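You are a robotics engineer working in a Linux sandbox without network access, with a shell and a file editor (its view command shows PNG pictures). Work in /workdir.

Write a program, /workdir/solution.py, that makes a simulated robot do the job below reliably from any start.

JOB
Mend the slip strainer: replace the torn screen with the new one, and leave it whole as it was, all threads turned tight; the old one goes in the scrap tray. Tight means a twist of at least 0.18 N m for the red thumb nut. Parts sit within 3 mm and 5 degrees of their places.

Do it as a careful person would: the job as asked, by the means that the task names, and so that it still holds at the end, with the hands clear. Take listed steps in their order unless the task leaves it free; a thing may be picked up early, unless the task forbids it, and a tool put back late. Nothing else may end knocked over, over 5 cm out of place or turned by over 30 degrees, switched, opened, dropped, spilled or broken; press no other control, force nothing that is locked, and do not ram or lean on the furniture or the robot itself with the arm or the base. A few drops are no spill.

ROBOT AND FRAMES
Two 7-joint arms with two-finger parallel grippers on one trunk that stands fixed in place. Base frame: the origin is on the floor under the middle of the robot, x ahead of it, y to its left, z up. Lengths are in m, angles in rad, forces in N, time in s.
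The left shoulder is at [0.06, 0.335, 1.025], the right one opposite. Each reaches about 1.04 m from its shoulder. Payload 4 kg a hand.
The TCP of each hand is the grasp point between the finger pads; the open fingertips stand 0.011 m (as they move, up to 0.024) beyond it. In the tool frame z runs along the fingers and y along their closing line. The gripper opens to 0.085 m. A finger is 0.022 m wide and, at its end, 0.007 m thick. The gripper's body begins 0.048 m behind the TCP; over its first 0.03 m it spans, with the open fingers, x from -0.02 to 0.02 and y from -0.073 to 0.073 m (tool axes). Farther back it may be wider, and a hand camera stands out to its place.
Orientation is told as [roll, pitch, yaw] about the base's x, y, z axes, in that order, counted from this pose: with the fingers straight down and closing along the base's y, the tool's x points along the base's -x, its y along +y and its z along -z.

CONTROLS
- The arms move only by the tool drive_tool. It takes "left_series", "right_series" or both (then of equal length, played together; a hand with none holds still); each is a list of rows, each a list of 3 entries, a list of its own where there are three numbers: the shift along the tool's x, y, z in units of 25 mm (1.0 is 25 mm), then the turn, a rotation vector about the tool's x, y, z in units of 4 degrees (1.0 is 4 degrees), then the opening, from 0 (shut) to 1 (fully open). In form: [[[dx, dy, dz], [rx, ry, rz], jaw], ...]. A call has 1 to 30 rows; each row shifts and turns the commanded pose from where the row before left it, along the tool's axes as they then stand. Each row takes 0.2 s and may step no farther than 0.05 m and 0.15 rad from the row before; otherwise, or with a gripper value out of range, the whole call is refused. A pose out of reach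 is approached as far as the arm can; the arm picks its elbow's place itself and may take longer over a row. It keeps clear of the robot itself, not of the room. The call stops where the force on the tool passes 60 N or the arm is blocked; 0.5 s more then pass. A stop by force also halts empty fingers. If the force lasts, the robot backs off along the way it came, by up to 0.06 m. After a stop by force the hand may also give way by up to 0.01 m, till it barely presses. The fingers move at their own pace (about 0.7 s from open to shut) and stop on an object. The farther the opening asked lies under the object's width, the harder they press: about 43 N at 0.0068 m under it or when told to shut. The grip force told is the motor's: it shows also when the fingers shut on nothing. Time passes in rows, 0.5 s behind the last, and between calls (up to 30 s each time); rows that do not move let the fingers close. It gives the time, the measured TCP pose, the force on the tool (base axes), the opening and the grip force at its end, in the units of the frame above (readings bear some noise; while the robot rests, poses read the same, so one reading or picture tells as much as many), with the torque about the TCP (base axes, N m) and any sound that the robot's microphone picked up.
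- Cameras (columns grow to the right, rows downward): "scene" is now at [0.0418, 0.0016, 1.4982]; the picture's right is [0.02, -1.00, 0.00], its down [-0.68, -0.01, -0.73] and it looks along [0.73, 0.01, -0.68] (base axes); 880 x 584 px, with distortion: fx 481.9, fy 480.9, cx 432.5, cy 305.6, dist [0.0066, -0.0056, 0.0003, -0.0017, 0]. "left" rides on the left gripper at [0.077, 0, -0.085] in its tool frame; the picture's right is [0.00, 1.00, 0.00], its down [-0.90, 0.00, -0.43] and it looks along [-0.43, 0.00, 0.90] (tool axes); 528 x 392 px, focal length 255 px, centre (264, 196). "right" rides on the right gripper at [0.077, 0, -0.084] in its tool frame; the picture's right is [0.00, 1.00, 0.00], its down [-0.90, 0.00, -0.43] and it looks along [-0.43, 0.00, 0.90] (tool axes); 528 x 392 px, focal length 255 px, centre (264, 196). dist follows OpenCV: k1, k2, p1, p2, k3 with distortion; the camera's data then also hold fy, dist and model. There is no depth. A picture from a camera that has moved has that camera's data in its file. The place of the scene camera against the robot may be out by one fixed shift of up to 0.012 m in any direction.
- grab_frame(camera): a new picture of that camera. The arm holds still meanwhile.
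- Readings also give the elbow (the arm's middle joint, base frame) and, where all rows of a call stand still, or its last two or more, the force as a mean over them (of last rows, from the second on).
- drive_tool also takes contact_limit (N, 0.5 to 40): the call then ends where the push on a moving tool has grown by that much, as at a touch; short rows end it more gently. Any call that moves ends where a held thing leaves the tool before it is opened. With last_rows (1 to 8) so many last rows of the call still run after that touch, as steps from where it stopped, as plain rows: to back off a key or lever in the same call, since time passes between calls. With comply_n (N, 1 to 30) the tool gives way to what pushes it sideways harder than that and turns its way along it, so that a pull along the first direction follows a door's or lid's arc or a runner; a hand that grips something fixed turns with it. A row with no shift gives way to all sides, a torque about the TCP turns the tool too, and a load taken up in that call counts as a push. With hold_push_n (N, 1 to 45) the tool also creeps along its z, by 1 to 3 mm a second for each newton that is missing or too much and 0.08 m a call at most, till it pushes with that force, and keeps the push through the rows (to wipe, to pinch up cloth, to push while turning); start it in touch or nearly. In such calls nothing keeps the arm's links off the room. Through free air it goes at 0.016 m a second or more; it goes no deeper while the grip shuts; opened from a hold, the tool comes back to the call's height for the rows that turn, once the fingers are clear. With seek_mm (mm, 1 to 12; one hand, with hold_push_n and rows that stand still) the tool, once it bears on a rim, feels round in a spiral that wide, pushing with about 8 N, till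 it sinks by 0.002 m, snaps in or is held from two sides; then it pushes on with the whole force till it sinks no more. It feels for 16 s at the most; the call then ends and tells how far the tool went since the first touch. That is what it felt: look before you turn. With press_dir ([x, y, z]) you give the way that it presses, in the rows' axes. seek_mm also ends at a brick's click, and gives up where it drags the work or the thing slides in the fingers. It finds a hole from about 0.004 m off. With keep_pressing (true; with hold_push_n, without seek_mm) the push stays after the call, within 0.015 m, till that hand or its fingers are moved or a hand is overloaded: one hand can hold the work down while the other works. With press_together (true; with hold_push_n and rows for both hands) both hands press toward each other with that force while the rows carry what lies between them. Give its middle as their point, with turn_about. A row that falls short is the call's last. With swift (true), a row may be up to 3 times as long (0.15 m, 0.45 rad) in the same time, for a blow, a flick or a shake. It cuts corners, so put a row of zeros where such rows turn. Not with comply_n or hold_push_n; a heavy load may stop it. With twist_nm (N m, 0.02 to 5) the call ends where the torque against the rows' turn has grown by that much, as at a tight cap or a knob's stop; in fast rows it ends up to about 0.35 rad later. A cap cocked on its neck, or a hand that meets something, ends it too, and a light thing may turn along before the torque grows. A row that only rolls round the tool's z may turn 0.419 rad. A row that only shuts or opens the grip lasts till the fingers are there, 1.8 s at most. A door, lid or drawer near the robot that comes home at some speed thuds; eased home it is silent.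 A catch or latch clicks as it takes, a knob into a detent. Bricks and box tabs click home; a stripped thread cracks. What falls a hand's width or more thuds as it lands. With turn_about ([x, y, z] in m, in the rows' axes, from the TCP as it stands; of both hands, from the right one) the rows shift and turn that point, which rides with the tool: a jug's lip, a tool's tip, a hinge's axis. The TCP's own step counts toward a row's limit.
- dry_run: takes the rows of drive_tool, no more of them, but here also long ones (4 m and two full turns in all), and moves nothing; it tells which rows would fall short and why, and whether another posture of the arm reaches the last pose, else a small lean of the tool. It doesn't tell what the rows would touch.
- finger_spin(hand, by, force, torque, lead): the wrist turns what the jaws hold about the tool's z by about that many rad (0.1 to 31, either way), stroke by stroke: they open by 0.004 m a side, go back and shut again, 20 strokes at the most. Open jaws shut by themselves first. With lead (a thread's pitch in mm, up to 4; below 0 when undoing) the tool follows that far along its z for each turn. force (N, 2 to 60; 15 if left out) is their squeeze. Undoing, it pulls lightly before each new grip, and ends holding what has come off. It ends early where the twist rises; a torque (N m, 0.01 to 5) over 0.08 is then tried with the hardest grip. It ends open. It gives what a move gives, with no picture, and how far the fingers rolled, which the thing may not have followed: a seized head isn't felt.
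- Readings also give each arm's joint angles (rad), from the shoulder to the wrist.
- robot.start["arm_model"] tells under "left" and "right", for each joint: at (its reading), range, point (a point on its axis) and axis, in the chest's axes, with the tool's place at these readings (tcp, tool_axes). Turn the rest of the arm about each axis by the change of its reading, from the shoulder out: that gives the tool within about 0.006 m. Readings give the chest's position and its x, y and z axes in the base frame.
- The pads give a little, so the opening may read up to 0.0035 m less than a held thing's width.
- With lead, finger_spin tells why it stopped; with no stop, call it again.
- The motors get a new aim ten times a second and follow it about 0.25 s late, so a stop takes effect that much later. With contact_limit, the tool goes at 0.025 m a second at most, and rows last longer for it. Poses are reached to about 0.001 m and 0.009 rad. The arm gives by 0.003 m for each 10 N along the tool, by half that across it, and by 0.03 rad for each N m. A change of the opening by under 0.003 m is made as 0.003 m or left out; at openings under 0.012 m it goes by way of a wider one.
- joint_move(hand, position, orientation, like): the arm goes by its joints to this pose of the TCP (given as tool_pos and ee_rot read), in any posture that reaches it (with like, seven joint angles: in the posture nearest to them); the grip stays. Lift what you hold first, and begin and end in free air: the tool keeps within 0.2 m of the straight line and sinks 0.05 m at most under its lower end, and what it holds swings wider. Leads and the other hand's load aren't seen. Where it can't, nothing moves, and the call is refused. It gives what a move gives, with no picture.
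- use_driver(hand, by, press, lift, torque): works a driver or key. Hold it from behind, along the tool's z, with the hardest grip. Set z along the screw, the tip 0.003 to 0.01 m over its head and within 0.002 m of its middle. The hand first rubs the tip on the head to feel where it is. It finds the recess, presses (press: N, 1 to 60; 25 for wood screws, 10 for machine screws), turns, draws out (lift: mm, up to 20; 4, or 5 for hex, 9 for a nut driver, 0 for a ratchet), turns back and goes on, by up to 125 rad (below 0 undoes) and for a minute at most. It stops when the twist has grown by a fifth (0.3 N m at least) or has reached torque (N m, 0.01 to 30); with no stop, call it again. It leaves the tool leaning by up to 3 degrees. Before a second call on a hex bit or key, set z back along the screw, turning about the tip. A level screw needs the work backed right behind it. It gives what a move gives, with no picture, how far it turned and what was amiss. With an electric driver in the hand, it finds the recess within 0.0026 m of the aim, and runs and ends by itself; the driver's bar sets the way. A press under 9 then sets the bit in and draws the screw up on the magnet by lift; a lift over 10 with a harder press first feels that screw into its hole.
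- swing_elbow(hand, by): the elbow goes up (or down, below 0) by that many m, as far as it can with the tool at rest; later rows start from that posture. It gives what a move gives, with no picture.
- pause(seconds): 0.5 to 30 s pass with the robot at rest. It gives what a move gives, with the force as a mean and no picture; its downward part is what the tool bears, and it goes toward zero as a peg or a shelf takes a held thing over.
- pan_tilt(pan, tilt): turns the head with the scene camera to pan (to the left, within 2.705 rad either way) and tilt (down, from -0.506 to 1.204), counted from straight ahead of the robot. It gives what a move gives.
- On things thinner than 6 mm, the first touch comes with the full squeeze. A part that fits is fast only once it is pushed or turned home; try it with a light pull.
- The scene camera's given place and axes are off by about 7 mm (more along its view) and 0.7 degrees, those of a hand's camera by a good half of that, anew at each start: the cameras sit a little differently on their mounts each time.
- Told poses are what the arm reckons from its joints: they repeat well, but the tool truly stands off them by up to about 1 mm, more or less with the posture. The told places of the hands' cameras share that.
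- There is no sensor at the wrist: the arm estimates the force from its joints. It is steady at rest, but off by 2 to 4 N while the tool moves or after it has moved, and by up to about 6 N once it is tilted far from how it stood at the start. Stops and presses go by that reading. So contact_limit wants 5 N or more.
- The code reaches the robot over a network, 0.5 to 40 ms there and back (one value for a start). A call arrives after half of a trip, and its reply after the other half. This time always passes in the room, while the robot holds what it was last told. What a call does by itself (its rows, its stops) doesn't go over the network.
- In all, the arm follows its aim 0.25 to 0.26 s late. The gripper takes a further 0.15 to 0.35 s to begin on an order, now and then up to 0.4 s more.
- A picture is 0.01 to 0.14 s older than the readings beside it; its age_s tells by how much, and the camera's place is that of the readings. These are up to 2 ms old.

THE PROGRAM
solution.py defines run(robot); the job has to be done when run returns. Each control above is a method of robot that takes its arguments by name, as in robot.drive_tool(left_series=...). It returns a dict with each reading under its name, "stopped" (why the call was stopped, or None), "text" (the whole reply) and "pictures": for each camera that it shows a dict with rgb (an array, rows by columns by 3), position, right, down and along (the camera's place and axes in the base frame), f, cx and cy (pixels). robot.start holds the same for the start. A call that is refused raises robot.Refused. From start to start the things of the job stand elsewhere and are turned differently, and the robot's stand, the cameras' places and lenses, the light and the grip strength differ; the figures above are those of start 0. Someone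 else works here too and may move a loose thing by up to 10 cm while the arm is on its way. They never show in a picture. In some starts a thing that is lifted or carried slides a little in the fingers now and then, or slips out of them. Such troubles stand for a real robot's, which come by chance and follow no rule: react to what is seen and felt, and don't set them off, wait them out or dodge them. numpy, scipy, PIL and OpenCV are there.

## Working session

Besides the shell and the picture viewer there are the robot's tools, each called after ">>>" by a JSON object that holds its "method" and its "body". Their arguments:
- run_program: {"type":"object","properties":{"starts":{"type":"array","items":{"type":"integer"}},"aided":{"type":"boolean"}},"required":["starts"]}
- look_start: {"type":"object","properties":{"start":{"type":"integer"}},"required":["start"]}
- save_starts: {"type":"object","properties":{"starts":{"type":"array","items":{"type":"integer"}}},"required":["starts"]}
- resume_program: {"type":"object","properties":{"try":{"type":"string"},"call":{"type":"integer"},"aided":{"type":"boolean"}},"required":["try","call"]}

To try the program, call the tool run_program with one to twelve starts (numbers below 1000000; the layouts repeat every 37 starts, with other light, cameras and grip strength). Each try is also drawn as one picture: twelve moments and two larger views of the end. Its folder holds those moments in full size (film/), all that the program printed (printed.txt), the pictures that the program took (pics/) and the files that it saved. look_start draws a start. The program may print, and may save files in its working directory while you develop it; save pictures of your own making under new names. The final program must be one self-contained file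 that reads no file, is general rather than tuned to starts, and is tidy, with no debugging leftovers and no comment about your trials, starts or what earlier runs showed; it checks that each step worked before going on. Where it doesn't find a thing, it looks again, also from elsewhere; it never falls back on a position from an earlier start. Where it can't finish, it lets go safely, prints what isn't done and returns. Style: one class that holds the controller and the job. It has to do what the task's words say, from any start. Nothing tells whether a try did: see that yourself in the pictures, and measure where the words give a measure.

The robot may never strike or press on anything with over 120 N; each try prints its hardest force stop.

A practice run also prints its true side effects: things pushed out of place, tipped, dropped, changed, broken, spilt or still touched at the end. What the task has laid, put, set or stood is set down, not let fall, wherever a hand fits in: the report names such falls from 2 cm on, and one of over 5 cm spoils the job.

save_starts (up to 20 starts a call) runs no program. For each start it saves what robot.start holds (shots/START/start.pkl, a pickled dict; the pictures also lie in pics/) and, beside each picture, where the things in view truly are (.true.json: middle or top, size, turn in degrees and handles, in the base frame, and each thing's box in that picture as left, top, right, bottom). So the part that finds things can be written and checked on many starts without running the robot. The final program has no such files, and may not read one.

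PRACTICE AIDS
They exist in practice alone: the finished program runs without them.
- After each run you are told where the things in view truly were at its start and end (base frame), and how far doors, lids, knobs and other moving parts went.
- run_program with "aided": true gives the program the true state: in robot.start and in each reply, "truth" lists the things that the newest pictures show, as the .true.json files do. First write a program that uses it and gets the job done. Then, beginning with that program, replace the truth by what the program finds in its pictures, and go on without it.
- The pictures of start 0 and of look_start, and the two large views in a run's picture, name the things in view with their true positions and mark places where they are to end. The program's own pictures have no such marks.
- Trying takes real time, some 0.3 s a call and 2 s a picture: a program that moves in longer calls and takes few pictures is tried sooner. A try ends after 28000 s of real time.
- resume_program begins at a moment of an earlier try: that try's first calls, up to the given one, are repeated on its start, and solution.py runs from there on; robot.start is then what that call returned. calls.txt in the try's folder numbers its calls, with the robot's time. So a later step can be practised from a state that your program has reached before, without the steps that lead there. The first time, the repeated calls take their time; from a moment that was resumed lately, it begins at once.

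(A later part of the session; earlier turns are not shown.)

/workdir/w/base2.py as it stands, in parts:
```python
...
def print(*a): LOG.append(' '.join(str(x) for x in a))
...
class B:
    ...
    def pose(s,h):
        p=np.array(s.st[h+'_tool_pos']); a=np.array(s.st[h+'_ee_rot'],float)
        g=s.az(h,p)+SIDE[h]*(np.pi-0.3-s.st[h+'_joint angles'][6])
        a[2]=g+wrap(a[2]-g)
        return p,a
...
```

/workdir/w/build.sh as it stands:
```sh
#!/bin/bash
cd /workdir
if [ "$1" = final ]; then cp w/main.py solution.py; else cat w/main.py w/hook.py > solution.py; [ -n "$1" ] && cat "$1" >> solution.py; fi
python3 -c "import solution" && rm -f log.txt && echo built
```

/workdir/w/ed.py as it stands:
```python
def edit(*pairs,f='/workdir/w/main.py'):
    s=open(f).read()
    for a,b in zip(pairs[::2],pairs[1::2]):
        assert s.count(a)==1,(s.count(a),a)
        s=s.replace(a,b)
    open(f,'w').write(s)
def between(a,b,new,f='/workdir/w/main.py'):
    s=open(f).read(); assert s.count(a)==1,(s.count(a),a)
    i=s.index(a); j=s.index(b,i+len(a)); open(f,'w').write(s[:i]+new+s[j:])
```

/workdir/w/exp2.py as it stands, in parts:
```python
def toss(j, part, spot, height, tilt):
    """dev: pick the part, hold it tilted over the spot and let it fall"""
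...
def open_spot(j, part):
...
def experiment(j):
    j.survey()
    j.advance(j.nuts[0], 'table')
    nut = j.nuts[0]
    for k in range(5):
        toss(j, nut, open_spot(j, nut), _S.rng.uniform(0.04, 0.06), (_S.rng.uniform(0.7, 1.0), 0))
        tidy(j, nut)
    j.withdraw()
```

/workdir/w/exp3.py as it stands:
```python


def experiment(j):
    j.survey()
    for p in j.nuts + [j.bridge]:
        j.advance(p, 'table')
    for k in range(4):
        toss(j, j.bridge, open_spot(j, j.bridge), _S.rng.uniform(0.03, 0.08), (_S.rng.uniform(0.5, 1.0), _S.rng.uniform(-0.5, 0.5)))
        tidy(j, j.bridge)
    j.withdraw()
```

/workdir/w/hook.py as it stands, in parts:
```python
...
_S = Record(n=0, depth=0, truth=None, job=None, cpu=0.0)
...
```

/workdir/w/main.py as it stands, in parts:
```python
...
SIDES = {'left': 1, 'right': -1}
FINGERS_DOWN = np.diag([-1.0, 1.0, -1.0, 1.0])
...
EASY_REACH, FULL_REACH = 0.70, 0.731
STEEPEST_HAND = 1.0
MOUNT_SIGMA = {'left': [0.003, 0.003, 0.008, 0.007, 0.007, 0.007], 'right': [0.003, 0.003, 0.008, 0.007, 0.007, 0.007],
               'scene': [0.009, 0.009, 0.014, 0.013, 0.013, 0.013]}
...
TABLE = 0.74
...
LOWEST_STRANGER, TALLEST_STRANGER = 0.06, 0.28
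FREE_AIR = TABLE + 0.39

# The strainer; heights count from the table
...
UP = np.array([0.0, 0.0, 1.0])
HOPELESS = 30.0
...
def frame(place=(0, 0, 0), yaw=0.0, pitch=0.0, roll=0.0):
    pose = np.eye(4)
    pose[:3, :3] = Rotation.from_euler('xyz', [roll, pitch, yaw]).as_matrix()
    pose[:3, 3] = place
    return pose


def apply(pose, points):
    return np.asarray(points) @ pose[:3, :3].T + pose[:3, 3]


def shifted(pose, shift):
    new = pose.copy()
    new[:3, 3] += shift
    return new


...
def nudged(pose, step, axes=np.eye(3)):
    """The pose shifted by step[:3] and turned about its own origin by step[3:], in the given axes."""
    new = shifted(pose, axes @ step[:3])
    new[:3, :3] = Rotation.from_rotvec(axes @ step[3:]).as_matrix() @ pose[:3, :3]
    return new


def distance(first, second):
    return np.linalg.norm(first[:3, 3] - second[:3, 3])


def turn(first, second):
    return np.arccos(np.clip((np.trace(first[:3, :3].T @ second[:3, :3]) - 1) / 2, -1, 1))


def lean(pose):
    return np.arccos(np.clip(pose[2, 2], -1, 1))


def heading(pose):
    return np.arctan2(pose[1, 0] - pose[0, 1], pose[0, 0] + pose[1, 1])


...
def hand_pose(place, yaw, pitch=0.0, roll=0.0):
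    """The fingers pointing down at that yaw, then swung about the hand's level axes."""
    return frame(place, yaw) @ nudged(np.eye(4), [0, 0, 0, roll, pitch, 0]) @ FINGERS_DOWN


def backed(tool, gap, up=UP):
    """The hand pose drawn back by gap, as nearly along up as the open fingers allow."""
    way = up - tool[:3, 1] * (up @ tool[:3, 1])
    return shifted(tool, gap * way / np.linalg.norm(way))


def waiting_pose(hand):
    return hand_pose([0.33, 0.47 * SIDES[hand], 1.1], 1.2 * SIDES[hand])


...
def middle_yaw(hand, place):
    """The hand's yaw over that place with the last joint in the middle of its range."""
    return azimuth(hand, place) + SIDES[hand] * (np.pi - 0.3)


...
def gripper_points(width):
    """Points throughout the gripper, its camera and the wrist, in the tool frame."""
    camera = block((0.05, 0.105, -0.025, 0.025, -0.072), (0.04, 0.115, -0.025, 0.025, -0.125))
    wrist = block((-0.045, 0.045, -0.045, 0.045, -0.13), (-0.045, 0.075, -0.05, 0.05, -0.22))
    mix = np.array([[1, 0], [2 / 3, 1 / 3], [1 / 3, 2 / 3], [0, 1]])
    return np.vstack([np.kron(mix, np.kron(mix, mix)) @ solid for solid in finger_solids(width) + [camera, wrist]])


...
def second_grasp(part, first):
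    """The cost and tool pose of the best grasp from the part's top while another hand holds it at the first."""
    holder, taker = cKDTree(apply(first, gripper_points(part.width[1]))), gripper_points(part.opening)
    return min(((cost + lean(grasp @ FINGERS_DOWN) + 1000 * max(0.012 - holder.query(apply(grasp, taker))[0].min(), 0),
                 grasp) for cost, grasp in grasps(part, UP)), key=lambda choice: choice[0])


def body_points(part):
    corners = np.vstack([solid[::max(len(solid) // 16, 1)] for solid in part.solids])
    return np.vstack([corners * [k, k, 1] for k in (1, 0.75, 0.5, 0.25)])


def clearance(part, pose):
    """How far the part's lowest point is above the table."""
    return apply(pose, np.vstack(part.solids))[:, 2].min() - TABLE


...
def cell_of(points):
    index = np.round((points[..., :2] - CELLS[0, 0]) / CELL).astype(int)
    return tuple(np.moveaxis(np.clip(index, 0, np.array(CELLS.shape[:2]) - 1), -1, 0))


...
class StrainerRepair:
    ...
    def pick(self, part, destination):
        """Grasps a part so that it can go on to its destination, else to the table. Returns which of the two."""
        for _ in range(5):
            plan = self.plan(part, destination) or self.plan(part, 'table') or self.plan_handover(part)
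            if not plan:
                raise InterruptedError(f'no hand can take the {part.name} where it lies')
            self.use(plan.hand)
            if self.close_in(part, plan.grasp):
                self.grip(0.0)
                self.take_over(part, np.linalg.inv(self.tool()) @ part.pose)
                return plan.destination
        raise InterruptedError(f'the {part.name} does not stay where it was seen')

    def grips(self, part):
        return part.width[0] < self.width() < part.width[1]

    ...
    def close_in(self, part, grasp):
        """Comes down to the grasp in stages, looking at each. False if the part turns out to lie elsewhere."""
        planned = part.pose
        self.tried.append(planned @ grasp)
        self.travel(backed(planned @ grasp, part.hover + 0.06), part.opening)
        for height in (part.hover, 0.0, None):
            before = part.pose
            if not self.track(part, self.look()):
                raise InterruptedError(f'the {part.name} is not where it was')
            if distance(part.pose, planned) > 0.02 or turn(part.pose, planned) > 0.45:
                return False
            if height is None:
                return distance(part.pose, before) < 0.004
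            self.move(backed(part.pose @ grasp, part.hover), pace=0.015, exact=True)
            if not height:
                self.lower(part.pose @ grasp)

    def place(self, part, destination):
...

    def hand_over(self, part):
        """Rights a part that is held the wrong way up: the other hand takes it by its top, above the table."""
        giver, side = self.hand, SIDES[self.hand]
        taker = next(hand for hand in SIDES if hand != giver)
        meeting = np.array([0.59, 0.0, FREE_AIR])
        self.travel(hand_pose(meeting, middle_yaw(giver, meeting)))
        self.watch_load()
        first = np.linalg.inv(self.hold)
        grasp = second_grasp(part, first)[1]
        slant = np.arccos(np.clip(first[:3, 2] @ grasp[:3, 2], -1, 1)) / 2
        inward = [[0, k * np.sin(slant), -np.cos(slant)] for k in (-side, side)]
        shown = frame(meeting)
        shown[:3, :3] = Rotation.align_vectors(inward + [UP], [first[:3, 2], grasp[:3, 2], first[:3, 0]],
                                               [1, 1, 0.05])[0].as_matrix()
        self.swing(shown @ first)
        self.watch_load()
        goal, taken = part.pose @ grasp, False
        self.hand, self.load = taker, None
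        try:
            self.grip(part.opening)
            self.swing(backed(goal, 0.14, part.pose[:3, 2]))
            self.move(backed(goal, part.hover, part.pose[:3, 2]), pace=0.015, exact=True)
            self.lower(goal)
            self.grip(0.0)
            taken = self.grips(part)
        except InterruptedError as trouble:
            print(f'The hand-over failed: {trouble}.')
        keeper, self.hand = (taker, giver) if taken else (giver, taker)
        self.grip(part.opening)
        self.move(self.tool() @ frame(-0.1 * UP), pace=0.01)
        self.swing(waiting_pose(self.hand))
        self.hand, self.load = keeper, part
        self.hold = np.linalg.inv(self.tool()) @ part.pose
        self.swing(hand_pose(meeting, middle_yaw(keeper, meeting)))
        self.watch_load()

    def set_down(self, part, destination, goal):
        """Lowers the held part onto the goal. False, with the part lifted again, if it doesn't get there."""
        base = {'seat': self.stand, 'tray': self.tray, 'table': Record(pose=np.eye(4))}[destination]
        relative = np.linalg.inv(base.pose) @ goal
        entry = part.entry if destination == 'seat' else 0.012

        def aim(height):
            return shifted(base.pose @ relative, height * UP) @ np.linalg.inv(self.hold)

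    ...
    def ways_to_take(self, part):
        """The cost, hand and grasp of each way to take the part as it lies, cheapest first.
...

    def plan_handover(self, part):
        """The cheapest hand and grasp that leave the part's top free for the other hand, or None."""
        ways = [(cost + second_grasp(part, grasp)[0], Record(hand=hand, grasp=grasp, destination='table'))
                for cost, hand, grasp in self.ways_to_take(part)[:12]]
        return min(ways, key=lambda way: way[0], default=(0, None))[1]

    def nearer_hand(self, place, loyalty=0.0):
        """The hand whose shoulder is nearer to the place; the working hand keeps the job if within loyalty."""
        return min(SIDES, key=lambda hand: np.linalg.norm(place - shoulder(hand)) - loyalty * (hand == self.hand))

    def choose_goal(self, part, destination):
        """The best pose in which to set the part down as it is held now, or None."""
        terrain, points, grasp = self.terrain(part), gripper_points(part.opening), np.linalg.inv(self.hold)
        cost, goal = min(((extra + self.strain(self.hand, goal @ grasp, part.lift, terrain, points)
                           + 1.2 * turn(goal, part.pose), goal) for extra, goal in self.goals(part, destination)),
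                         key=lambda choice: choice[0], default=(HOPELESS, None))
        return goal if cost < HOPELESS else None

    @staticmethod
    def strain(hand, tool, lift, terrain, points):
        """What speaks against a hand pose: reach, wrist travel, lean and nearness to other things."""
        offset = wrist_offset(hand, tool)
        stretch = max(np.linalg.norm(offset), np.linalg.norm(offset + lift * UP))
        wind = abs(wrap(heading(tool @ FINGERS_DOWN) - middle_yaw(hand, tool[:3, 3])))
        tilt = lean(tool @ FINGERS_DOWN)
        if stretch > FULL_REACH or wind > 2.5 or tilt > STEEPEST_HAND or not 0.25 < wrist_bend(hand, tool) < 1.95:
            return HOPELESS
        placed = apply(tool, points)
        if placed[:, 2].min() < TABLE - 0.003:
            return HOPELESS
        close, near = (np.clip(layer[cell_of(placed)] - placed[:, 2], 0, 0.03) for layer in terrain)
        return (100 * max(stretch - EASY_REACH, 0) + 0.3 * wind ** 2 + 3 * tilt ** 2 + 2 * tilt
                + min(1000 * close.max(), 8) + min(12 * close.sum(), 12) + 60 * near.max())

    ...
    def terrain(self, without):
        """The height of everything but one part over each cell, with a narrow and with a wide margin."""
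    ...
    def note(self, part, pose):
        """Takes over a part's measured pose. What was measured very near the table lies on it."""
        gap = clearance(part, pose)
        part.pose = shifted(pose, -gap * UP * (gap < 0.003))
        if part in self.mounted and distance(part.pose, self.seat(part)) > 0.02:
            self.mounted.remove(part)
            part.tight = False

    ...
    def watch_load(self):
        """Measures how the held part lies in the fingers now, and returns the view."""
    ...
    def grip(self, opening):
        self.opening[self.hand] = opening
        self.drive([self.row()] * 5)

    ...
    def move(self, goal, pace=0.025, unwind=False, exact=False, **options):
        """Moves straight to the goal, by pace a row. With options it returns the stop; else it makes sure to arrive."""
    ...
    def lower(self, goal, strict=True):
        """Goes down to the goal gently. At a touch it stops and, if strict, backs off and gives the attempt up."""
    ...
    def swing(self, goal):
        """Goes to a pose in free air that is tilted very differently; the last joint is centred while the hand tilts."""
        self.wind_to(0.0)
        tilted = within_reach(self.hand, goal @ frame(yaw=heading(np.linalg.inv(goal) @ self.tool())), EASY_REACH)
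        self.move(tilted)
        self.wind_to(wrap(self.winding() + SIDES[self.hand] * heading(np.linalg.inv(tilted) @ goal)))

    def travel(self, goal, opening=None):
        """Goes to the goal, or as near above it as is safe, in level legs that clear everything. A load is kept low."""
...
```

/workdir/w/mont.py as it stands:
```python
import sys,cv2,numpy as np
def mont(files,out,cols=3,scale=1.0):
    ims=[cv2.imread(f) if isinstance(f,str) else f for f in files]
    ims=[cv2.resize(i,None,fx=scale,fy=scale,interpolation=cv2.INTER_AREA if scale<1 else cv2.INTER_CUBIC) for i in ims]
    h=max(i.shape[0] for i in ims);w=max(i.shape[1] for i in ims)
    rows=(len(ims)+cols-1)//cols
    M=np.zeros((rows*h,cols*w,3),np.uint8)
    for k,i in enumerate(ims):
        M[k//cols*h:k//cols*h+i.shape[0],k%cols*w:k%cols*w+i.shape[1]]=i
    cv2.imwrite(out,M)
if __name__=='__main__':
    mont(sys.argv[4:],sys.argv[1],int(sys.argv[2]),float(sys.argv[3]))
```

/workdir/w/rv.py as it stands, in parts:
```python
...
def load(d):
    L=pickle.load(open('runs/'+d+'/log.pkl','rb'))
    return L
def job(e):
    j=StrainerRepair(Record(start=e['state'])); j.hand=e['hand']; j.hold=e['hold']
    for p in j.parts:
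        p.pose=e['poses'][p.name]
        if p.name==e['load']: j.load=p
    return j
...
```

```bash
cd /workdir && sed -n '275,292p;330,340p;376,490p;559,604p' runs/014_start1007/log.txt | cut -c1-250 
```

```text
  = examine first thumb nut True [0.6831 0.1419 0.7586 y-174 l86.8] ERR [0.1, 0.9, 4.6] yaw 5.7 tilt 90 (2.4s)
> advance first thumb nut table
  > pick first thumb nut table
    = plan brush bridge table left lean 0.00 [0.6200 0.2300 0.7960 y-135 l0.0] (0.4s)
    = plan first thumb nut table None (0.6s)
    = plan brush bridge table left lean 0.00 [0.6200 0.2300 0.7960 y-135 l0.0] (0.4s)
    = plan first thumb nut table None (0.6s)
    = plan_handover left lean 1.51 (1.0s)
    > close_in first thumb nut
      #150 drive_ l7  t 497 [0.638  0.1542 0.914 ] [0.   0.34 2.84] F [ 0.  1. -1.] w 0.0850 j7 -0.22  
      #151 drive_ l12  t 500 [0.6905 0.1351 0.9139] [-0.1   0.   -2.34] F [1. 1. 0.] w 0.0452 j7 -1.12  
      #152 look left (pic 40)
      . fit first thumb nut n1 seen 0.65 agr 0.98 
      = track first thumb nut True [0.6839 0.1417 0.7581 y-173 l87.1] ERR [0.9, 0.7, 4.1] yaw 7.0 tilt 90 (0.0s)
      #153 drive_ l10  t 502 [0.6949 0.1363 0.8585] [-0.    0.   -2.34] F [-1.  4.  4.] w 0.0694 j7 -1.10 stopped in row 9 (left hand): the force on the tool passed its limit at 68 N (the readings are from after the stop); the commanded pose is now t
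      !! close_in InterruptedError the left hand was stopped on its way
    !! pick InterruptedError the left hand was stopped on its way
  !! advance InterruptedError the left hand was stopped on its way
    = plan_handover left lean 1.56 (1.2s)
    > close_in first thumb nut
      #172 drive_ l7  t 544 [0.6388 0.1552 0.9146] [0.   0.35 2.84] F [ 1.  1. -1.] w 0.0846 j7 0.10  
      #173 drive_ l19  t 549 [0.6895 0.1346 0.9141] [ 0.08 -0.    0.8 ] F [ 2. -0.  0.] w 0.0449 j7 1.95  
      #174 look left (pic 47)
      . fit first thumb nut n1 seen 0.58 agr 0.98 
      = track first thumb nut True [0.6822 0.1411 0.7548 y-86 l89.2] ERR [-0.8, 0.1, 0.8] yaw 4.4 tilt 90 (0.0s)
      #175 drive_ l10  t 551 [0.6935 0.1378 0.8598] [ 0.   -0.01  0.76] F [0. 3. 2.] w 0.0593 j7 1.95 stopped in row 9 (left hand): the force on the tool passed its limit at 72 N (the readings are from after the stop); the commanded pose is now the m
      !! close_in InterruptedError the left hand was stopped on its way
    !! pick InterruptedError the left hand was stopped on its way
  !! advance InterruptedError the left hand was stopped on its way
    = plan_handover left lean 0.99 (1.1s)
    > close_in first thumb nut
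      #192 drive_ l5  t 595 [0.6381 0.1548 0.8982] [0.   0.35 2.83] F [-0.  1. -0.] w 0.0846 j7 0.10  
      #193 drive_ l20  t 600 [0.6682 0.1746 0.8981] [-0.36  0.52  0.6 ] F [ 1.  2. -1.] w 0.0449 j7 2.25  
      #194 look left (pic 54)
      . fit first thumb nut n1 seen 0.83 agr 0.98 
      = track first thumb nut True [0.6820 0.1409 0.7542 y-154 l88.6] ERR [-1.0, -0.1, 0.2] yaw -18.5 tilt 90 (0.0s)
      #195 drive_ l9  t 602 [0.681  0.1601 0.8017] [-0.36  0.53  0.58] F [ 0.  2. -1.] w 0.0449 j7 2.32  
      #196 look left (pic 55)
      . fit first thumb nut n1 seen 0.89 agr 0.99 
      = track first thumb nut True [0.6823 0.1406 0.7541 y-153 l89.1] ERR [-0.7, -0.4, 0.1] yaw -17.7 tilt 90 (0.0s)
      #197 drive_ l3  t 603 [0.6809 0.1601 0.8017] [-0.36  0.54  0.58] F [ 1.  2. -1.] w 0.0449 j7 2.31  
      #198 drive_ l3  t 605 [0.6807 0.1597 0.8014] [-0.36  0.54  0.59] F [ 1.  2. -2.] w 0.0449 j7 2.31  
      #199 drive_ l6 {'contact_limit': 8} t 606 [0.6865 0.1533 0.7724] [-0.36  0.54  0.59] F [-0.  2. -1.] w 0.0449 j7 2.33  
      #200 drive_ l3  t 607 [0.6864 0.1543 0.7725] [-0.36  0.54  0.59] F [-0.  1. -1.] w 0.0449 j7 2.33  
      #201 drive_ l3  t 608 [0.6876 0.153  0.7726] [-0.36  0.54  0.58] F [-0.  1. -1.] w 0.0449 j7 2.33  
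      #202 look left (pic 56)
      . fit first thumb nut n1 seen 0.84 agr 0.99 
      = track first thumb nut True [0.6824 0.1402 0.7541 y-152 l89.3] ERR [-0.6, -0.8, 0.1] yaw -17.1 tilt 90 (0.0s)
    = close_in True (0.3s)
    #203 drive_ l5  t 610 [0.6876 0.1531 0.7728] [-0.36  0.54  0.58] F [-0.  1. -1.] w 0.0300 j7 2.33  
  > place first thumb nut table
    #204 drive_ l6  t 612 [0.6878 0.1535 0.7909] [-0.36  0.54  0.58] F [ 0.  2. -2.] w 0.0300 j7 2.32  
    #205 look left (pic 57)
    . fit first thumb nut n1 seen 0.60 agr 0.98 
    . fit first thumb nut n5 seen 0.60 agr 0.98 
    = watch_load [0.6821 0.1405 0.7735 y-154 l88.8] ERR [-0.9, -0.5, 1.5] yaw -18.7 tilt 90 hold [0.0014 0.0002 0.0224] (0.2s)
    = plan brush bridge table left lean 0.00 [0.6300 0.2300 0.7960 y-135 l0.0] (0.4s)
    = choose_goal table None (0.6s)
    = plan brush bridge table left lean 0.00 [0.6300 0.2300 0.7960 y-135 l0.0] (0.4s)
    = choose_goal table None (0.5s)
    > hand_over first thumb nut
      #206 drive_ l12  t 616 [0.6872 0.1526 0.9391] [-0.36  0.54  0.58] F [ 1.  1. -2.] w 0.0281 j7 2.22  
      #207 drive_ l16  t 620 [0.5921 0.01   0.9387] [-0.02  0.03  2.19] F [ 2.  0. -1.] w 0.0277 j7 0.33  
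      #208 drive_ l15  t 624 [0.5819 0.0159 1.1298] [-0.02  0.03  2.2 ] F [ 1.  1. -1.] w 0.0277 j7 0.38  
      #209 drive_ l3  t 625 [0.5688 0.0134 1.1298] [0.   0.   2.28] F [ 1.  0. -0.] w 0.0277 j7 0.28  
      #210 look left (pic 58)
      . fit first thumb nut n1 seen 0.32 agr 0.96 NONE
      . fit first thumb nut n5 seen 0.50 agr 0.98 
      = watch_load [0.5680 0.0137 1.1088 y-49 l53.6] ERR [0.0, -1.3, 3.8] yaw 21.6 tilt 63 hold [-0.0007  0.0004  0.021 ] (0.2s)
      #211 drive_ l4  t 626 [0.5689 0.0135 1.13  ] [0.   0.   2.56] F [ 1. -1. -1.] w 0.0277 j7 0.01  
      #212 drive_ l6  t 628 [0.5903 0.0096 1.149 ] [0.38 0.24 2.61] F [ 0.  1. -1.] w 0.0277 j7 0.09  
      #213 drive_ l17  t 632 [0.5899 0.0093 1.1488] [ 0.   -0.44 -1.58] F [ 0.  2. -1.] w 0.0277 j7 -1.95  
      #214 look left (pic 59)
      . fit first thumb nut n1 seen 0.36 agr 0.96 
      . fit first thumb nut n5 seen 0.41 agr 0.95 
      = watch_load [0.5903 -0.0001 1.1310 y89 l27.2] ERR [0.3, 1.9, 3.0] yaw 7.4 tilt 40 hold [-0.0008  0.0004  0.0201] (0.2s)
      #215 drive_ r5  t 634 [ 0.3281 -0.4692  1.1023] [ 0.   0.  -1.2] F [-1. -0.  2.] w 0.0449 j7 2.43  
      #216 drive_ r19  t 639 [ 0.328  -0.4695  1.1023] [-0.   -0.    2.65] F [1. 3. 2.] w 0.0449 j7 0.01  
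      #217 drive_ r21  t 643 [ 0.516  -0.0885  1.2691] [-0.42 -0.22  2.7 ] F [-0.  0.  0.] w 0.0449 j7 -1.05  
      #218 drive_ r10  t 646 [ 0.5164 -0.0888  1.2696] [ 0.   -0.47  1.56] F [2. 3. 1.] w 0.0449 j7 -2.09  
      #219 drive_ r12  t 649 [ 0.5909 -0.0214  1.1735] [ 0.   -0.47  1.56] F [0. 0. 3.] w 0.0449 j7 -2.09  
      #220 drive_ r3  t 650 [ 0.5906 -0.0221  1.1738] [ 0.01 -0.48  1.56] F [0. 0. 3.] w 0.0449 j7 -2.08  
      #221 drive_ r7 {'contact_limit': 8} t 652 [ 0.5912 -0.0148  1.1577] [ 0.01 -0.48  1.56] F [ 2. -0.  2.] w 0.0449 j7 -2.08 stopped in row 7 (right hand): the force on the tool changed by as much as was asked (hand on the other arm); the commande
      #222 drive_ r4  t 653 [ 0.5898 -0.0212  1.1742] [ 0.01 -0.48  1.56] F [0. 1. 2.] w 0.0449 j7 -2.08  
      #223 drive_ r5  t 655 [ 0.5898 -0.0212  1.1744] [ 0.01 -0.48  1.56] F [0. 1. 2.] w 0.0449 j7 -2.08  
      #224 drive_ r13  t 658 [ 0.5663 -0.0732  1.2624] [ 0.01 -0.48  1.56] F [2. 1. 3.] w 0.0449 j7 -2.13  
      #225 drive_ r17  t 662 [ 0.5659 -0.0735  1.2627] [-0.41  0.24 -2.64] F [1. 1. 2.] w 0.0449 j7 -0.02  
      #226 drive_ r22  t 667 [ 0.3304 -0.4698  1.0999] [ 0.    0.   -2.58] F [2. 2. 2.] w 0.0449 j7 1.05  
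      #227 drive_ r12  t 670 [ 0.3306 -0.4694  1.1   ] [ 0.  -0.  -1.2] F [1. 0. 2.] w 0.0449 j7 2.43  
      #228 drive_ l15  t 673 [0.5916 0.0129 1.1442] [0.41 0.16 2.79] F [ 0.  2. -0.] w 0.0277 j7 -0.09  
      #229 drive_ l6  t 675 [0.5364 0.0335 1.1299] [-0.    0.    2.76] F [3. 2. 1.] w 0.0277 j7 -0.22  
      #230 drive_ l6  t 676 [0.5364 0.0336 1.1292] [-0.    0.01  2.28] F [ 1. -0.  0.] w 0.0277 j7 0.24  
      #231 look left (pic 60)
      . fit first thumb nut n1 seen 0.05 agr 0.38 NONE
      . fit first thumb nut n5 seen 0.51 agr 0.94 
      = watch_load [0.5365 0.0356 1.1088 y-50 l53.4] ERR [0.5, 1.6, 2.8] yaw 22.4 tilt 65 hold [-0.0016 -0.0013  0.0204] (0.2s)
    = plan brush bridge table left lean 0.00 [0.6100 0.2200 0.7960 y165 l0.0] (0.4s)
    = choose_goal table None (0.6s)
    = plan brush bridge table left lean 0.00 [0.6100 0.2200 0.7960 y165 l0.0] (0.4s)
    = choose_goal table None (0.6s)
    > hand_over first thumb nut
      #232 drive_ l4  t 679 [0.5693 0.0131 1.129 ] [-0.   -0.01  2.28] F [ 1.  2. -0.] w 0.0277 j7 0.28  
      #233 look left (pic 61)
      . fit first thumb nut n1 seen 0.37 agr 0.98 
      . fit first thumb nut n5 seen 0.50 agr 0.95 
      = watch_load [0.5688 0.0157 1.1081 y-51 l53.5] ERR [0.8, 1.7, 2.1] yaw 20.4 tilt 65 hold [-0.0021 -0.0013  0.0209] (0.2s)
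      #234 drive_ l4  t 681 [0.5692 0.0131 1.1295] [ 0.   -0.    2.56] F [ 1.  1. -1.] w 0.0277 j7 0.01  
      #235 drive_ l9  t 683 [0.5911 0.0174 1.1418] [0.77 0.43 2.74] F [ 1.  3. -2.] w 0.0277 j7 0.40  
      #236 drive_ l17  t 687 [0.5911 0.017  1.1419] [-0.02 -0.85 -1.54] F [ 0.  3. -2.] w 0.0277 j7 -1.64  
      #237 look left (pic 62)
      . fit first thumb nut n1 seen 0.29 agr 0.89 NONE
      . fit first thumb nut n5 seen 0.47 agr 0.94 
      = watch_load [0.5900 -0.0029 1.1304 y90 l0.8] ERR [-1.0, -0.9, 3.4] yaw 1.5 tilt 16 hold [-0.0045 -0.0013  0.0226] (0.2s)
      #238 drive_ r5  t 689 [ 0.3306 -0.4695  1.1   ] [ 0.  -0.  -1.2] F [ 2. -0.  1.] w 0.0449 j7 2.43  
      #239 drive_ r19  t 693 [ 0.3307 -0.4699  1.0997] [0.   0.   2.65] F [1. 2. 2.] w 0.0449 j7 -0.00  
      #240 drive_ r24  t 698 [ 0.5562 -0.0271  1.2892] [-0.73 -0.36  2.79] F [2. 0. 2.] w 0.0449 j7 -1.00  
      #241 drive_ r16  t 702 [ 0.5564 -0.0271  1.2895] [-0.03  0.8  -1.58] F [1. 2. 4.] w 0.0449 j7 0.99  
      #242 drive_ r10  t 705 [ 0.5911 -0.0217  1.1785] [-0.02  0.79 -1.57] F [2. 2. 3.] w 0.0449 j7 1.15  
      #243 drive_ r6 {'contact_limit': 8} t 706 [ 0.5904 -0.0213  1.1486] [-0.02  0.79 -1.58] F [4. 2. 2.] w 0.0449 j7 1.19  
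      #244 drive_ r3  t 708 [ 0.5906 -0.0213  1.1487] [-0.02  0.8  -1.57] F [3. 2. 2.] w 0.0449 j7 1.20  
      #245 drive_ r3  t 709 [ 0.5904 -0.0219  1.1489] [-0.02  0.79 -1.57] F [3. 3. 3.] w 0.0449 j7 1.19  
      #246 drive_ r5  t 711 [ 0.5898 -0.0235  1.1516] [-0.02  0.79 -1.58] F [ 2. -2.  6.] w 0.0000 j7 1.19  
      #247 drive_ r5  t 713 [ 0.59   -0.022   1.1489] [-0.02  0.79 -1.58] F [2. 2. 3.] w 0.0449 j7 1.19  
      #248 drive_ r12  t 716 [ 0.5919 -0.0931  1.219 ] [-0.02  0.79 -1.58] F [2. 1. 0.] w 0.0449 j7 1.17  
      #249 drive_ r10  t 718 [ 0.5921 -0.0935  1.2186] [-0.76  0.26 -2.85] F [ 1. -0.  4.] w 0.0449 j7 0.08  
      #250 drive_ r21  t 723 [ 0.3304 -0.4706  1.1017] [ 0.    0.   -2.74] F [2. 0. 3.] w 0.0449 j7 0.89  
      #251 drive_ r13  t 726 [ 0.3303 -0.4705  1.102 ] [ 0.   -0.01 -1.2 ] F [2. 1. 2.] w 0.0449 j7 2.43  
      #252 drive_ l13  t 729 [0.5914 0.0173 1.1418] [0.86 0.04 3.11] F [ 0.  3. -2.] w 0.0277 j7 -0.09  
      #253 drive_ l9  t 732 [0.5372 0.0331 1.1297] [-0.    0.    3.09] F [ 1. -0.  0.] w 0.0277 j7 -0.55  
      #254 drive_ l8  t 734 [0.5372 0.0341 1.1293] [-0.    0.    2.28] F [ 0.  0. -1.] w 0.0277 j7 0.23  
      #255 look left (pic 63)
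      . fit first thumb nut n1 seen 0.29 agr 0.88 NONE
      . fit first thumb nut n5 seen 0.52 agr 0.93 
      = watch_load [0.5334 0.0409 1.1069 y-59 l47.9] ERR [-2.6, 5.9, -1.1] yaw 15.5 tilt 68 hold [-0.0077 -0.0014  0.0223] (0.2s)
    = plan brush bridge table left lean 0.00 [0.6100 0.2200 0.7960 y165 l0.0] (0.4s)
    = choose_goal table None (0.6s)
    = plan brush bridge table left lean 0.00 [0.6100 0.2200 0.7960 y165 l0.0] (0.4s)
    = choose_goal table None (0.5s)
    > hand_over first thumb nut
      #256 drive_ l4  t 737 [0.5689 0.013  1.13  ] [-0.   -0.    2.28] F [ 1.  0. -0.] w 0.0277 j7 0.27  
      #257 look left (pic 64)
      . fit first thumb nut n1 seen 0.45 agr 0.94 
      . fit first thumb nut n5 seen 0.46 agr 0.94 
      = watch_load [0.5643 0.0206 1.1066 y-61 l47.6] ERR [-3.7, 6.6, -1.4] yaw 13.5 tilt 68 hold [-0.0087 -0.0014  0.0234] (0.2s)
    > hand_over first thumb nut
      #306 drive_ l4  t 862 [0.5693 0.0137 1.1297] [ 0.   -0.    2.27] F [1. 1. 0.] w 0.0277 j7 0.27  
      #307 look left (pic 70)
      . fit first thumb nut n1 seen 0.48 agr 0.98 
      . fit first thumb nut n5 seen 0.47 agr 0.98 
      = watch_load [0.5666 0.0173 1.1034 y-55 l72.2] ERR [-2.4, 3.3, -5.6] yaw 20.8 tilt 70 hold [-0.0044 -0.0003  0.0263] (0.2s)
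      #308 drive_ l4  t 864 [0.5692 0.0129 1.1299] [ 0.   -0.    2.54] F [1. 1. 0.] w 0.0277 j7 0.00  
      #309 drive_ l7  t 865 [0.5898 0.0187 1.1488] [0.52 0.33 2.63] F [-0.  2. -1.] w 0.0277 j7 0.15  
      #310 drive_ l17  t 869 [0.5895 0.0191 1.1493] [-0.03 -0.61 -1.52] F [ 0.  1. -2.] w 0.0277 j7 -1.91  
      #311 look left (pic 71)
      . fit first thumb nut n1 seen 0.40 agr 0.96 
      . fit first thumb nut n5 seen 0.45 agr 0.95 
      = watch_load [0.5897 -0.0083 1.1326 y86 l10.8] ERR [-0.3, -15.3, 0.6] yaw 0.3 tilt 35 hold [-0.0129 -0.0003  0.0294] (0.2s)
      #312 drive_ r5  t 871 [ 0.3309 -0.4714  1.1007] [ 0.   -0.01 -1.2 ] F [ 0. -2.  2.] w 0.0452 j7 2.44  
      #313 drive_ r19  t 875 [ 0.3311 -0.4713  1.101 ] [ 0.   -0.    2.65] F [-0.  1.  1.] w 0.0452 j7 -0.00  
      #314 drive_ r20  t 880 [ 0.4404 -0.1034  1.2864] [-0.17 -0.06  2.66] F [1. 1. 1.] w 0.0452 j7 -1.20  
      #315 drive_ r5  t 881 [ 0.4407 -0.1036  1.286 ] [-0.18  0.02  3.08] F [1. 3. 0.] w 0.0452 j7 -0.79  
      #316 drive_ r15  t 885 [ 0.5769 -0.0233  1.1798] [-0.2   0.01  3.08] F [-2. -4.  4.] w 0.0452 j7 -0.69  
      #317 drive_ r3  t 886 [ 0.5781 -0.0237  1.1795] [-0.19  0.02  3.07] F [-1. -4.  5.] w 0.0452 j7 -0.70  
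      #318 drive_ r7 {'contact_limit': 8} t 888 [ 0.5852 -0.0178  1.1669] [-0.21  0.02  3.07] F [1. 0. 4.] w 0.0452 j7 -0.71 stopped in row 6 (right hand): the force on the tool changed by as much as was asked (hand on the other arm); the commanded p
      #319 drive_ r4  t 889 [ 0.5773 -0.024   1.1791] [-0.18  0.02  3.07] F [ 0. -0.  3.] w 0.0452 j7 -0.69  
      #320 drive_ r5  t 891 [ 0.5774 -0.0241  1.1792] [-0.18  0.02  3.07] F [ 0. -0.  3.] w 0.0452 j7 -0.69  
      #321 drive_ r16  t 893 [ 0.5201 -0.064   1.2514] [-0.2   0.03  3.06] F [2. 2. 2.] w 0.0452 j7 -0.68  
      #322 drive_ r6  t 894 [ 0.514  -0.0677  1.2563] [-0.2   0.03  3.06] F [1. 1. 2.] w 0.0452 j7 -0.65  
      #323 drive_ r5  t 895 [ 0.5078 -0.0715  1.2606] [-0.2   0.03  3.07] F [2. 1. 0.] w 0.0452 j7 -0.64  
      #324 drive_ r5  t 896 [ 0.5038 -0.0753  1.2663] [-0.2   0.04  3.07] F [ 2. -0.  1.] w 0.0452 j7 -0.66  
      !! hand_over InterruptedError the right hand does not reach its goal
    !! place InterruptedError the right hand does not reach its goal
  !! advance InterruptedError the right hand does not reach its goal
> find first thumb nut
  > examine first thumb nut
    #325 drive_ r19  t 897 [ 0.5013 -0.0747  1.2652] [-0.2   0.04  3.13] F [ 2. -0.  1.] w 0.0850 j7 -0.59  
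    #326 drive_ r18  t 898 [ 0.4983 -0.0737  1.2632] [-0.2   0.04 -3.1 ] F [ 2. -0.  2.] w 0.0850 j7 -0.54  
    #327 drive_ r18  t 899 [ 0.4936 -0.0743  1.2632] [-0.2   0.05 -2.98] F [1. 1. 1.] w 0.0850 j7 -0.47  
    #328 drive_ r17  t 900 [ 0.4892 -0.0745  1.2617] [-0.19  0.07 -2.86] F [0. 1. 2.] w 0.0850 j7 -0.36  
    !! examine InterruptedError the right hand does not reach its goal
  !! find InterruptedError the right hand does not reach its goal
> find first thumb nut
  > examine first thumb nut
    #329 drive_ r16  t 901 [ 0.488  -0.0751  1.2637] [-0.19  0.08 -2.81] F [0. 1. 1.] w 0.0850 j7 -0.31  
    #330 drive_ r16  t 901 [ 0.4865 -0.0744  1.2634] [-0.18  0.08 -2.77] F [ 2. -0.  0.] w 0.0850 j7 -0.23  
    #331 drive_ r15  t 902 [ 0.4846 -0.0744  1.2613] [-0.18  0.08 -2.73] F [ 0. -0.  2.] w 0.0850 j7 -0.20  
    #332 drive_ r15  t 903 [ 0.4835 -0.0734  1.2605] [-0.18  0.08 -2.7 ] F [ 2. -1.  2.] w 0.0850 j7 -0.17  
    !! examine InterruptedError the right hand does not reach its goal
  !! find InterruptedError the right hand does not reach its goal
Traceback (most recent call last):
```

View /workdir/runs/014_start1007/film.png

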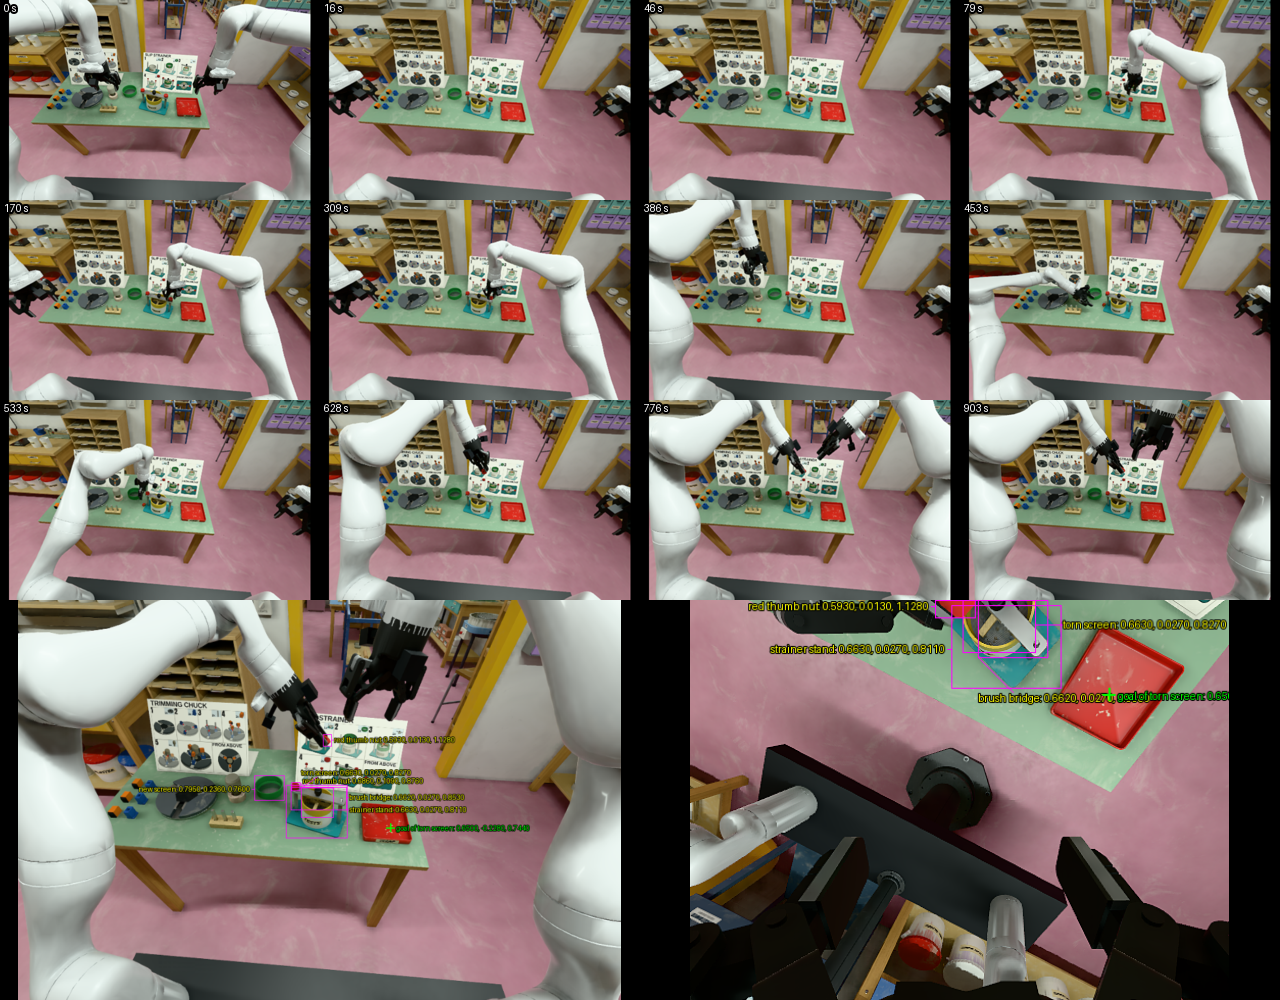

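```bash
cd /workdir && cat > w/t17.py <<'EOF'
from rv import *
d=sys.argv[1]; L=load(d); e=L[int(sys.argv[2])]; j=job(e); j.ceiling=pickle.load(open('runs/'+d+'/map.pkl','rb'))['ceiling']
part=next(p for p in j.parts if p.name.startswith(sys.argv[3]))
for p in j.parts: p.pose=e['after'].get(p.name,p.pose)
j.mounted=[p for p in j.parts if p.seat is not None and p is not part and distance(p.pose,j.stand.pose@p.seat)<0.01]
print(part.pose[:3,3],np.degrees(lean(part.pose)))
ter=j.terrain(part); pts=gripper_points(part.opening)
for cost,hand,g in j.ways_to_take(part)[:14]:
    tool=part.pose@g; pl=apply(tool,pts); c=np.clip(ter[0][cell_of(pl)]-pl[:,2],0,1)
    print('%.1f %s rel %.2f tilt %.2f head %.2f second %.1f | max %.3f n %d sum %.2f'%(cost,hand,lean(g@FINGERS_DOWN),lean(tool@FINGERS_DOWN),heading(tool@FINGERS_DOWN),second_grasp(part,g)[0],c.max(),(c>0).sum(),np.minimum(c,0.03).sum()))
EOF
python3 w/t17.py 014_start1007 39 first; grep -n "look" runs/013_start1012/log.txt | sed -n '44,47p'; python3 w/t17.py 013_start1012 46 first
```

```text
[0.6831 0.1419 0.7586] 86.80271085440141
21.4 left rel 0.96 tilt 0.68 head 0.64 second 10.1 | max 0.115 n 13 sum 0.39
22.6 left rel 1.51 tilt 0.09 head -2.34 second 5.9 | max 0.132 n 103 sum 2.94
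22.9 left rel 1.51 tilt 0.09 head 0.80 second 5.9 | max 0.132 n 112 sum 3.02
23.0 left rel 1.11 tilt 0.58 head -2.46 second 10.3 | max 0.115 n 21 sum 0.63
23.2 left rel 0.96 tilt 0.57 head 0.74 second 10.0 | max 0.118 n 17 sum 0.49
23.2 right rel 1.81 tilt 0.31 head -2.36 second 5.6 | max 0.132 n 188 sum 5.15
23.3 left rel 1.81 tilt 0.31 head -2.36 second 5.6 | max 0.132 n 188 sum 5.15
24.0 left rel 1.91 tilt 0.41 head 0.78 second 5.9 | max 0.133 n 222 sum 6.03
24.4 right rel 2.06 tilt 0.56 head -2.37 second 5.2 | max 0.133 n 249 sum 6.68
24.4 left rel 2.06 tilt 0.56 head -2.37 second 5.2 | max 0.133 n 249 sum 6.68
25.2 left rel 1.11 tilt 0.43 head -2.39 second 10.4 | max 0.120 n 29 sum 0.87
25.8 left rel 1.51 tilt 0.17 head -2.36 second 8.9 | max 0.126 n 112 sum 3.16
25.9 left rel 2.31 tilt 0.80 head -2.38 second 4.5 | max 0.133 n 272 sum 7.53
26.2 left rel 1.51 tilt 0.17 head 0.78 second 8.9 | max 0.126 n 112 sum 3.16
308:    #171 look left (pic 43)
311:    #174 look left (pic 44)
314:    #177 look left (pic 45)
323:    #180 look left (pic 46)
[0.7052 0.2736 0.7546] 91.58916951161841
16.8 left rel 1.30 tilt 0.40 head 3.06 second 9.7 | max 0.256 n 8 sum 0.22
19.7 left rel 1.30 tilt 0.30 head 3.10 second 9.7 | max 0.263 n 20 sum 0.50
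22.5 left rel 1.60 tilt 0.25 head 3.09 second 5.7 | max 0.277 n 106 sum 2.96
23.1 left rel 1.30 tilt 0.39 head 3.13 second 7.1 | max 0.271 n 43 sum 1.17
24.8 right rel 1.05 tilt 0.61 head 3.03 second 10.6 | max 0.251 n 22 sum 0.61
24.9 left rel 1.60 tilt 0.01 head 3.10 second 8.7 | max 0.269 n 81 sum 2.37
25.6 left rel 1.60 tilt 0.27 head 3.10 second 8.7 | max 0.263 n 38 sum 1.13
29.5 right rel 0.80 tilt 0.84 head 2.99 second 10.5 | max 0.091 n 42 sum 1.07
```

```bash
cd /workdir/w && cat > e.py <<'EOF'
from ed import *
edit("STEEPEST_HAND = 1.0\n","STEEPEST_HAND, EASY_TILT, SELF_RIGHTING = 1.0, 0.8, 0.65\n",
"min(12 * close.sum(), 12)","18 * close.sum() / (close.sum() + 0.7)",
'''            self.move(backed(part.pose @ grasp, part.hover), pace=0.015, exact=True)
            if not height:
                self.lower(part.pose @ grasp)
''','''            self.lower(backed(part.pose @ grasp, part.hover))
            if not height:
                self.lower(part.pose @ grasp)
''',
"self.plan_handover(part)","self.plan_righting(part)")
between("    def plan_handover(self, part):","    def nearer_hand(",'''    def plan_righting(self, part):
        """The cheapest hand and grasp for a fallen part, or None. One that is far from upright needs both hands."""
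        ways = [(cost + (second_grasp(part, grasp)[0] if lean(grasp @ FINGERS_DOWN) > EASY_TILT + SELF_RIGHTING else 3),
                 Record(hand=hand, grasp=grasp, destination='table')) for cost, hand, grasp in self.ways_to_take(part)[:12]]
        return min(ways, key=lambda way: way[0], default=(0, None))[1]

''')
between("    def choose_goal(self, part, destination):","    @staticmethod",'''    def choose_goal(self, part, destination):
        """The best pose in which to set the part down as it is held now, or None.
        On the table it may lean as far as it still falls upright."""
        terrain, points, grasp = self.terrain(part), gripper_points(part.opening), np.linalg.inv(self.hold)
        goals, excess = self.goals(part, destination), lean(grasp @ FINGERS_DOWN) - EASY_TILT
        if destination == 'table' and 0 < excess < SELF_RIGHTING + 0.05:
            axis = np.cross(UP, grasp[:3, 2])
            leaning = nudged(np.eye(4), np.r_[0, 0, 0, axis * excess / np.linalg.norm(axis)])
            goals = [(extra, shifted(goal @ leaning, -clearance(part, goal @ leaning) * UP)) for extra, goal in goals]
        cost, goal = min(((extra + self.strain(self.hand, goal @ grasp, part.lift, terrain, points)
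                           + 1.2 * turn(goal, part.pose), goal) for extra, goal in goals),
                         key=lambda choice: choice[0], default=(HOPELESS, None))
        return goal if cost < HOPELESS else None

''')
between("    def hand_over(self, part):","    def set_down(",'''    def hand_over(self, part):
        """Rights a part that is held the wrong way up: the other hand takes it by its top, above the table."""
        giver, side = self.hand, SIDES[self.hand]
        taker = next(hand for hand in SIDES if hand != giver)
        self.travel(hand_pose(MEETING, middle_yaw(giver, MEETING)))
        self.watch_load()
        first = np.linalg.inv(self.hold)
        grasp = second_grasp(part, first)[1]
        slant = np.arccos(np.clip(first[:3, 2] @ grasp[:3, 2], -1, 1)) / 2
        if slant < 0.65:
            raise RuntimeError(f'the {part.name} can neither be set down nor handed over')
        inward = [[0, k * np.sin(slant), -np.cos(slant)] for k in (-side, side)]
        shown = frame(MEETING)
        shown[:3, :3] = Rotation.align_vectors(inward + [UP], [first[:3, 2], grasp[:3, 2], first[:3, 0]],
                                               [1, 1, 0.05])[0].as_matrix()
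        self.swing(shown @ first)
        self.watch_load()
        self.hand, self.load, keeper = taker, None, giver
        try:
            self.grip(part.opening)
            self.swing(backed(part.pose @ grasp, 0.12, part.pose[:3, 2]))
            for gap in (part.hover, 0.0):
                self.lower(backed(part.pose @ grasp, gap, part.pose[:3, 2]))
            self.grip(0.0)
            if self.grips(part):
                self.hand, self.hold, keeper = giver, np.linalg.inv(self.tool()) @ part.pose, taker
        finally:
            try:
                self.grip(part.opening)
                self.move(self.tool() @ frame(-0.1 * UP), pace=0.01)
                self.swing(waiting_pose(self.hand))
            finally:
                self.hand, self.load = keeper, part
            self.swing(hand_pose(MEETING, middle_yaw(keeper, MEETING)))
        self.watch_load()

''')
edit("FREE_AIR = TABLE + 0.39\n","MEETING = np.array([0.59, 0.0, TABLE + 0.39])\n",
'''        """Takes over a part's measured pose. What was measured very near the table lies on it."""
        gap = clearance(part, pose)
        part.pose = shifted(pose, -gap * UP * (gap < 0.003))
''','''        """Takes over a part's measured pose. What was measured near the table, with nothing else about, lies on it."""
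        gap = clearance(part, pose)
        alone = self.terrain(part)[0][cell_of(apply(pose, body_points(part)))].max() < TABLE + 0.001
        part.pose = shifted(pose, -gap * UP * (gap < (0.01 if alone else 0.003)))
''')
s=open('hook.py').read().replace('plan_handover','plan_righting'); open('hook.py','w').write(s)
s=open('t13.py').read().replace('plan_handover','plan_righting'); open('t13.py','w').write(s)
edit('''        toss(j, j.bridge, open_spot(j, j.bridge), _S.rng.uniform(0.03, 0.08), (_S.rng.uniform(0.5, 1.0), _S.rng.uniform(-0.5, 0.5)))
''','''        try:
            toss(j, j.bridge, open_spot(j, j.bridge), _S.rng.uniform(0.03, 0.08), (_S.rng.uniform(0.4, 0.9), _S.rng.uniform(-0.5, 0.5)))
        except InterruptedError as e:
            print('toss', e)
''',f='exp3.py')
edit('''        toss(j, nut, open_spot(j, nut), _S.rng.uniform(0.04, 0.06), (_S.rng.uniform(0.7, 1.0), 0))
''','''        try:
            toss(j, nut, open_spot(j, nut), _S.rng.uniform(0.04, 0.06), (_S.rng.uniform(0.7, 1.0), 0))
        except InterruptedError as e:
            print('toss', e)
''',f='exp2.py')
EOF
python3 e.py; cd ..; python3 w/t17.py 014_start1007 39 first | head -5; cat w/exp2.py w/exp3.py > w/exp4.py; w/build.sh w/exp4.py
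```

```text
[0.6831 0.1419 0.7586] 86.80271085440141
23.1 left rel 0.96 tilt 0.68 head 0.64 second 10.1 | max 0.115 n 13 sum 0.39
24.0 left rel 1.11 tilt 0.58 head -2.46 second 10.3 | max 0.115 n 21 sum 0.63
24.7 left rel 1.11 tilt 0.43 head -2.39 second 10.4 | max 0.120 n 29 sum 0.87
24.7 left rel 0.96 tilt 0.57 head 0.74 second 10.0 | max 0.118 n 17 sum 0.49
built
```

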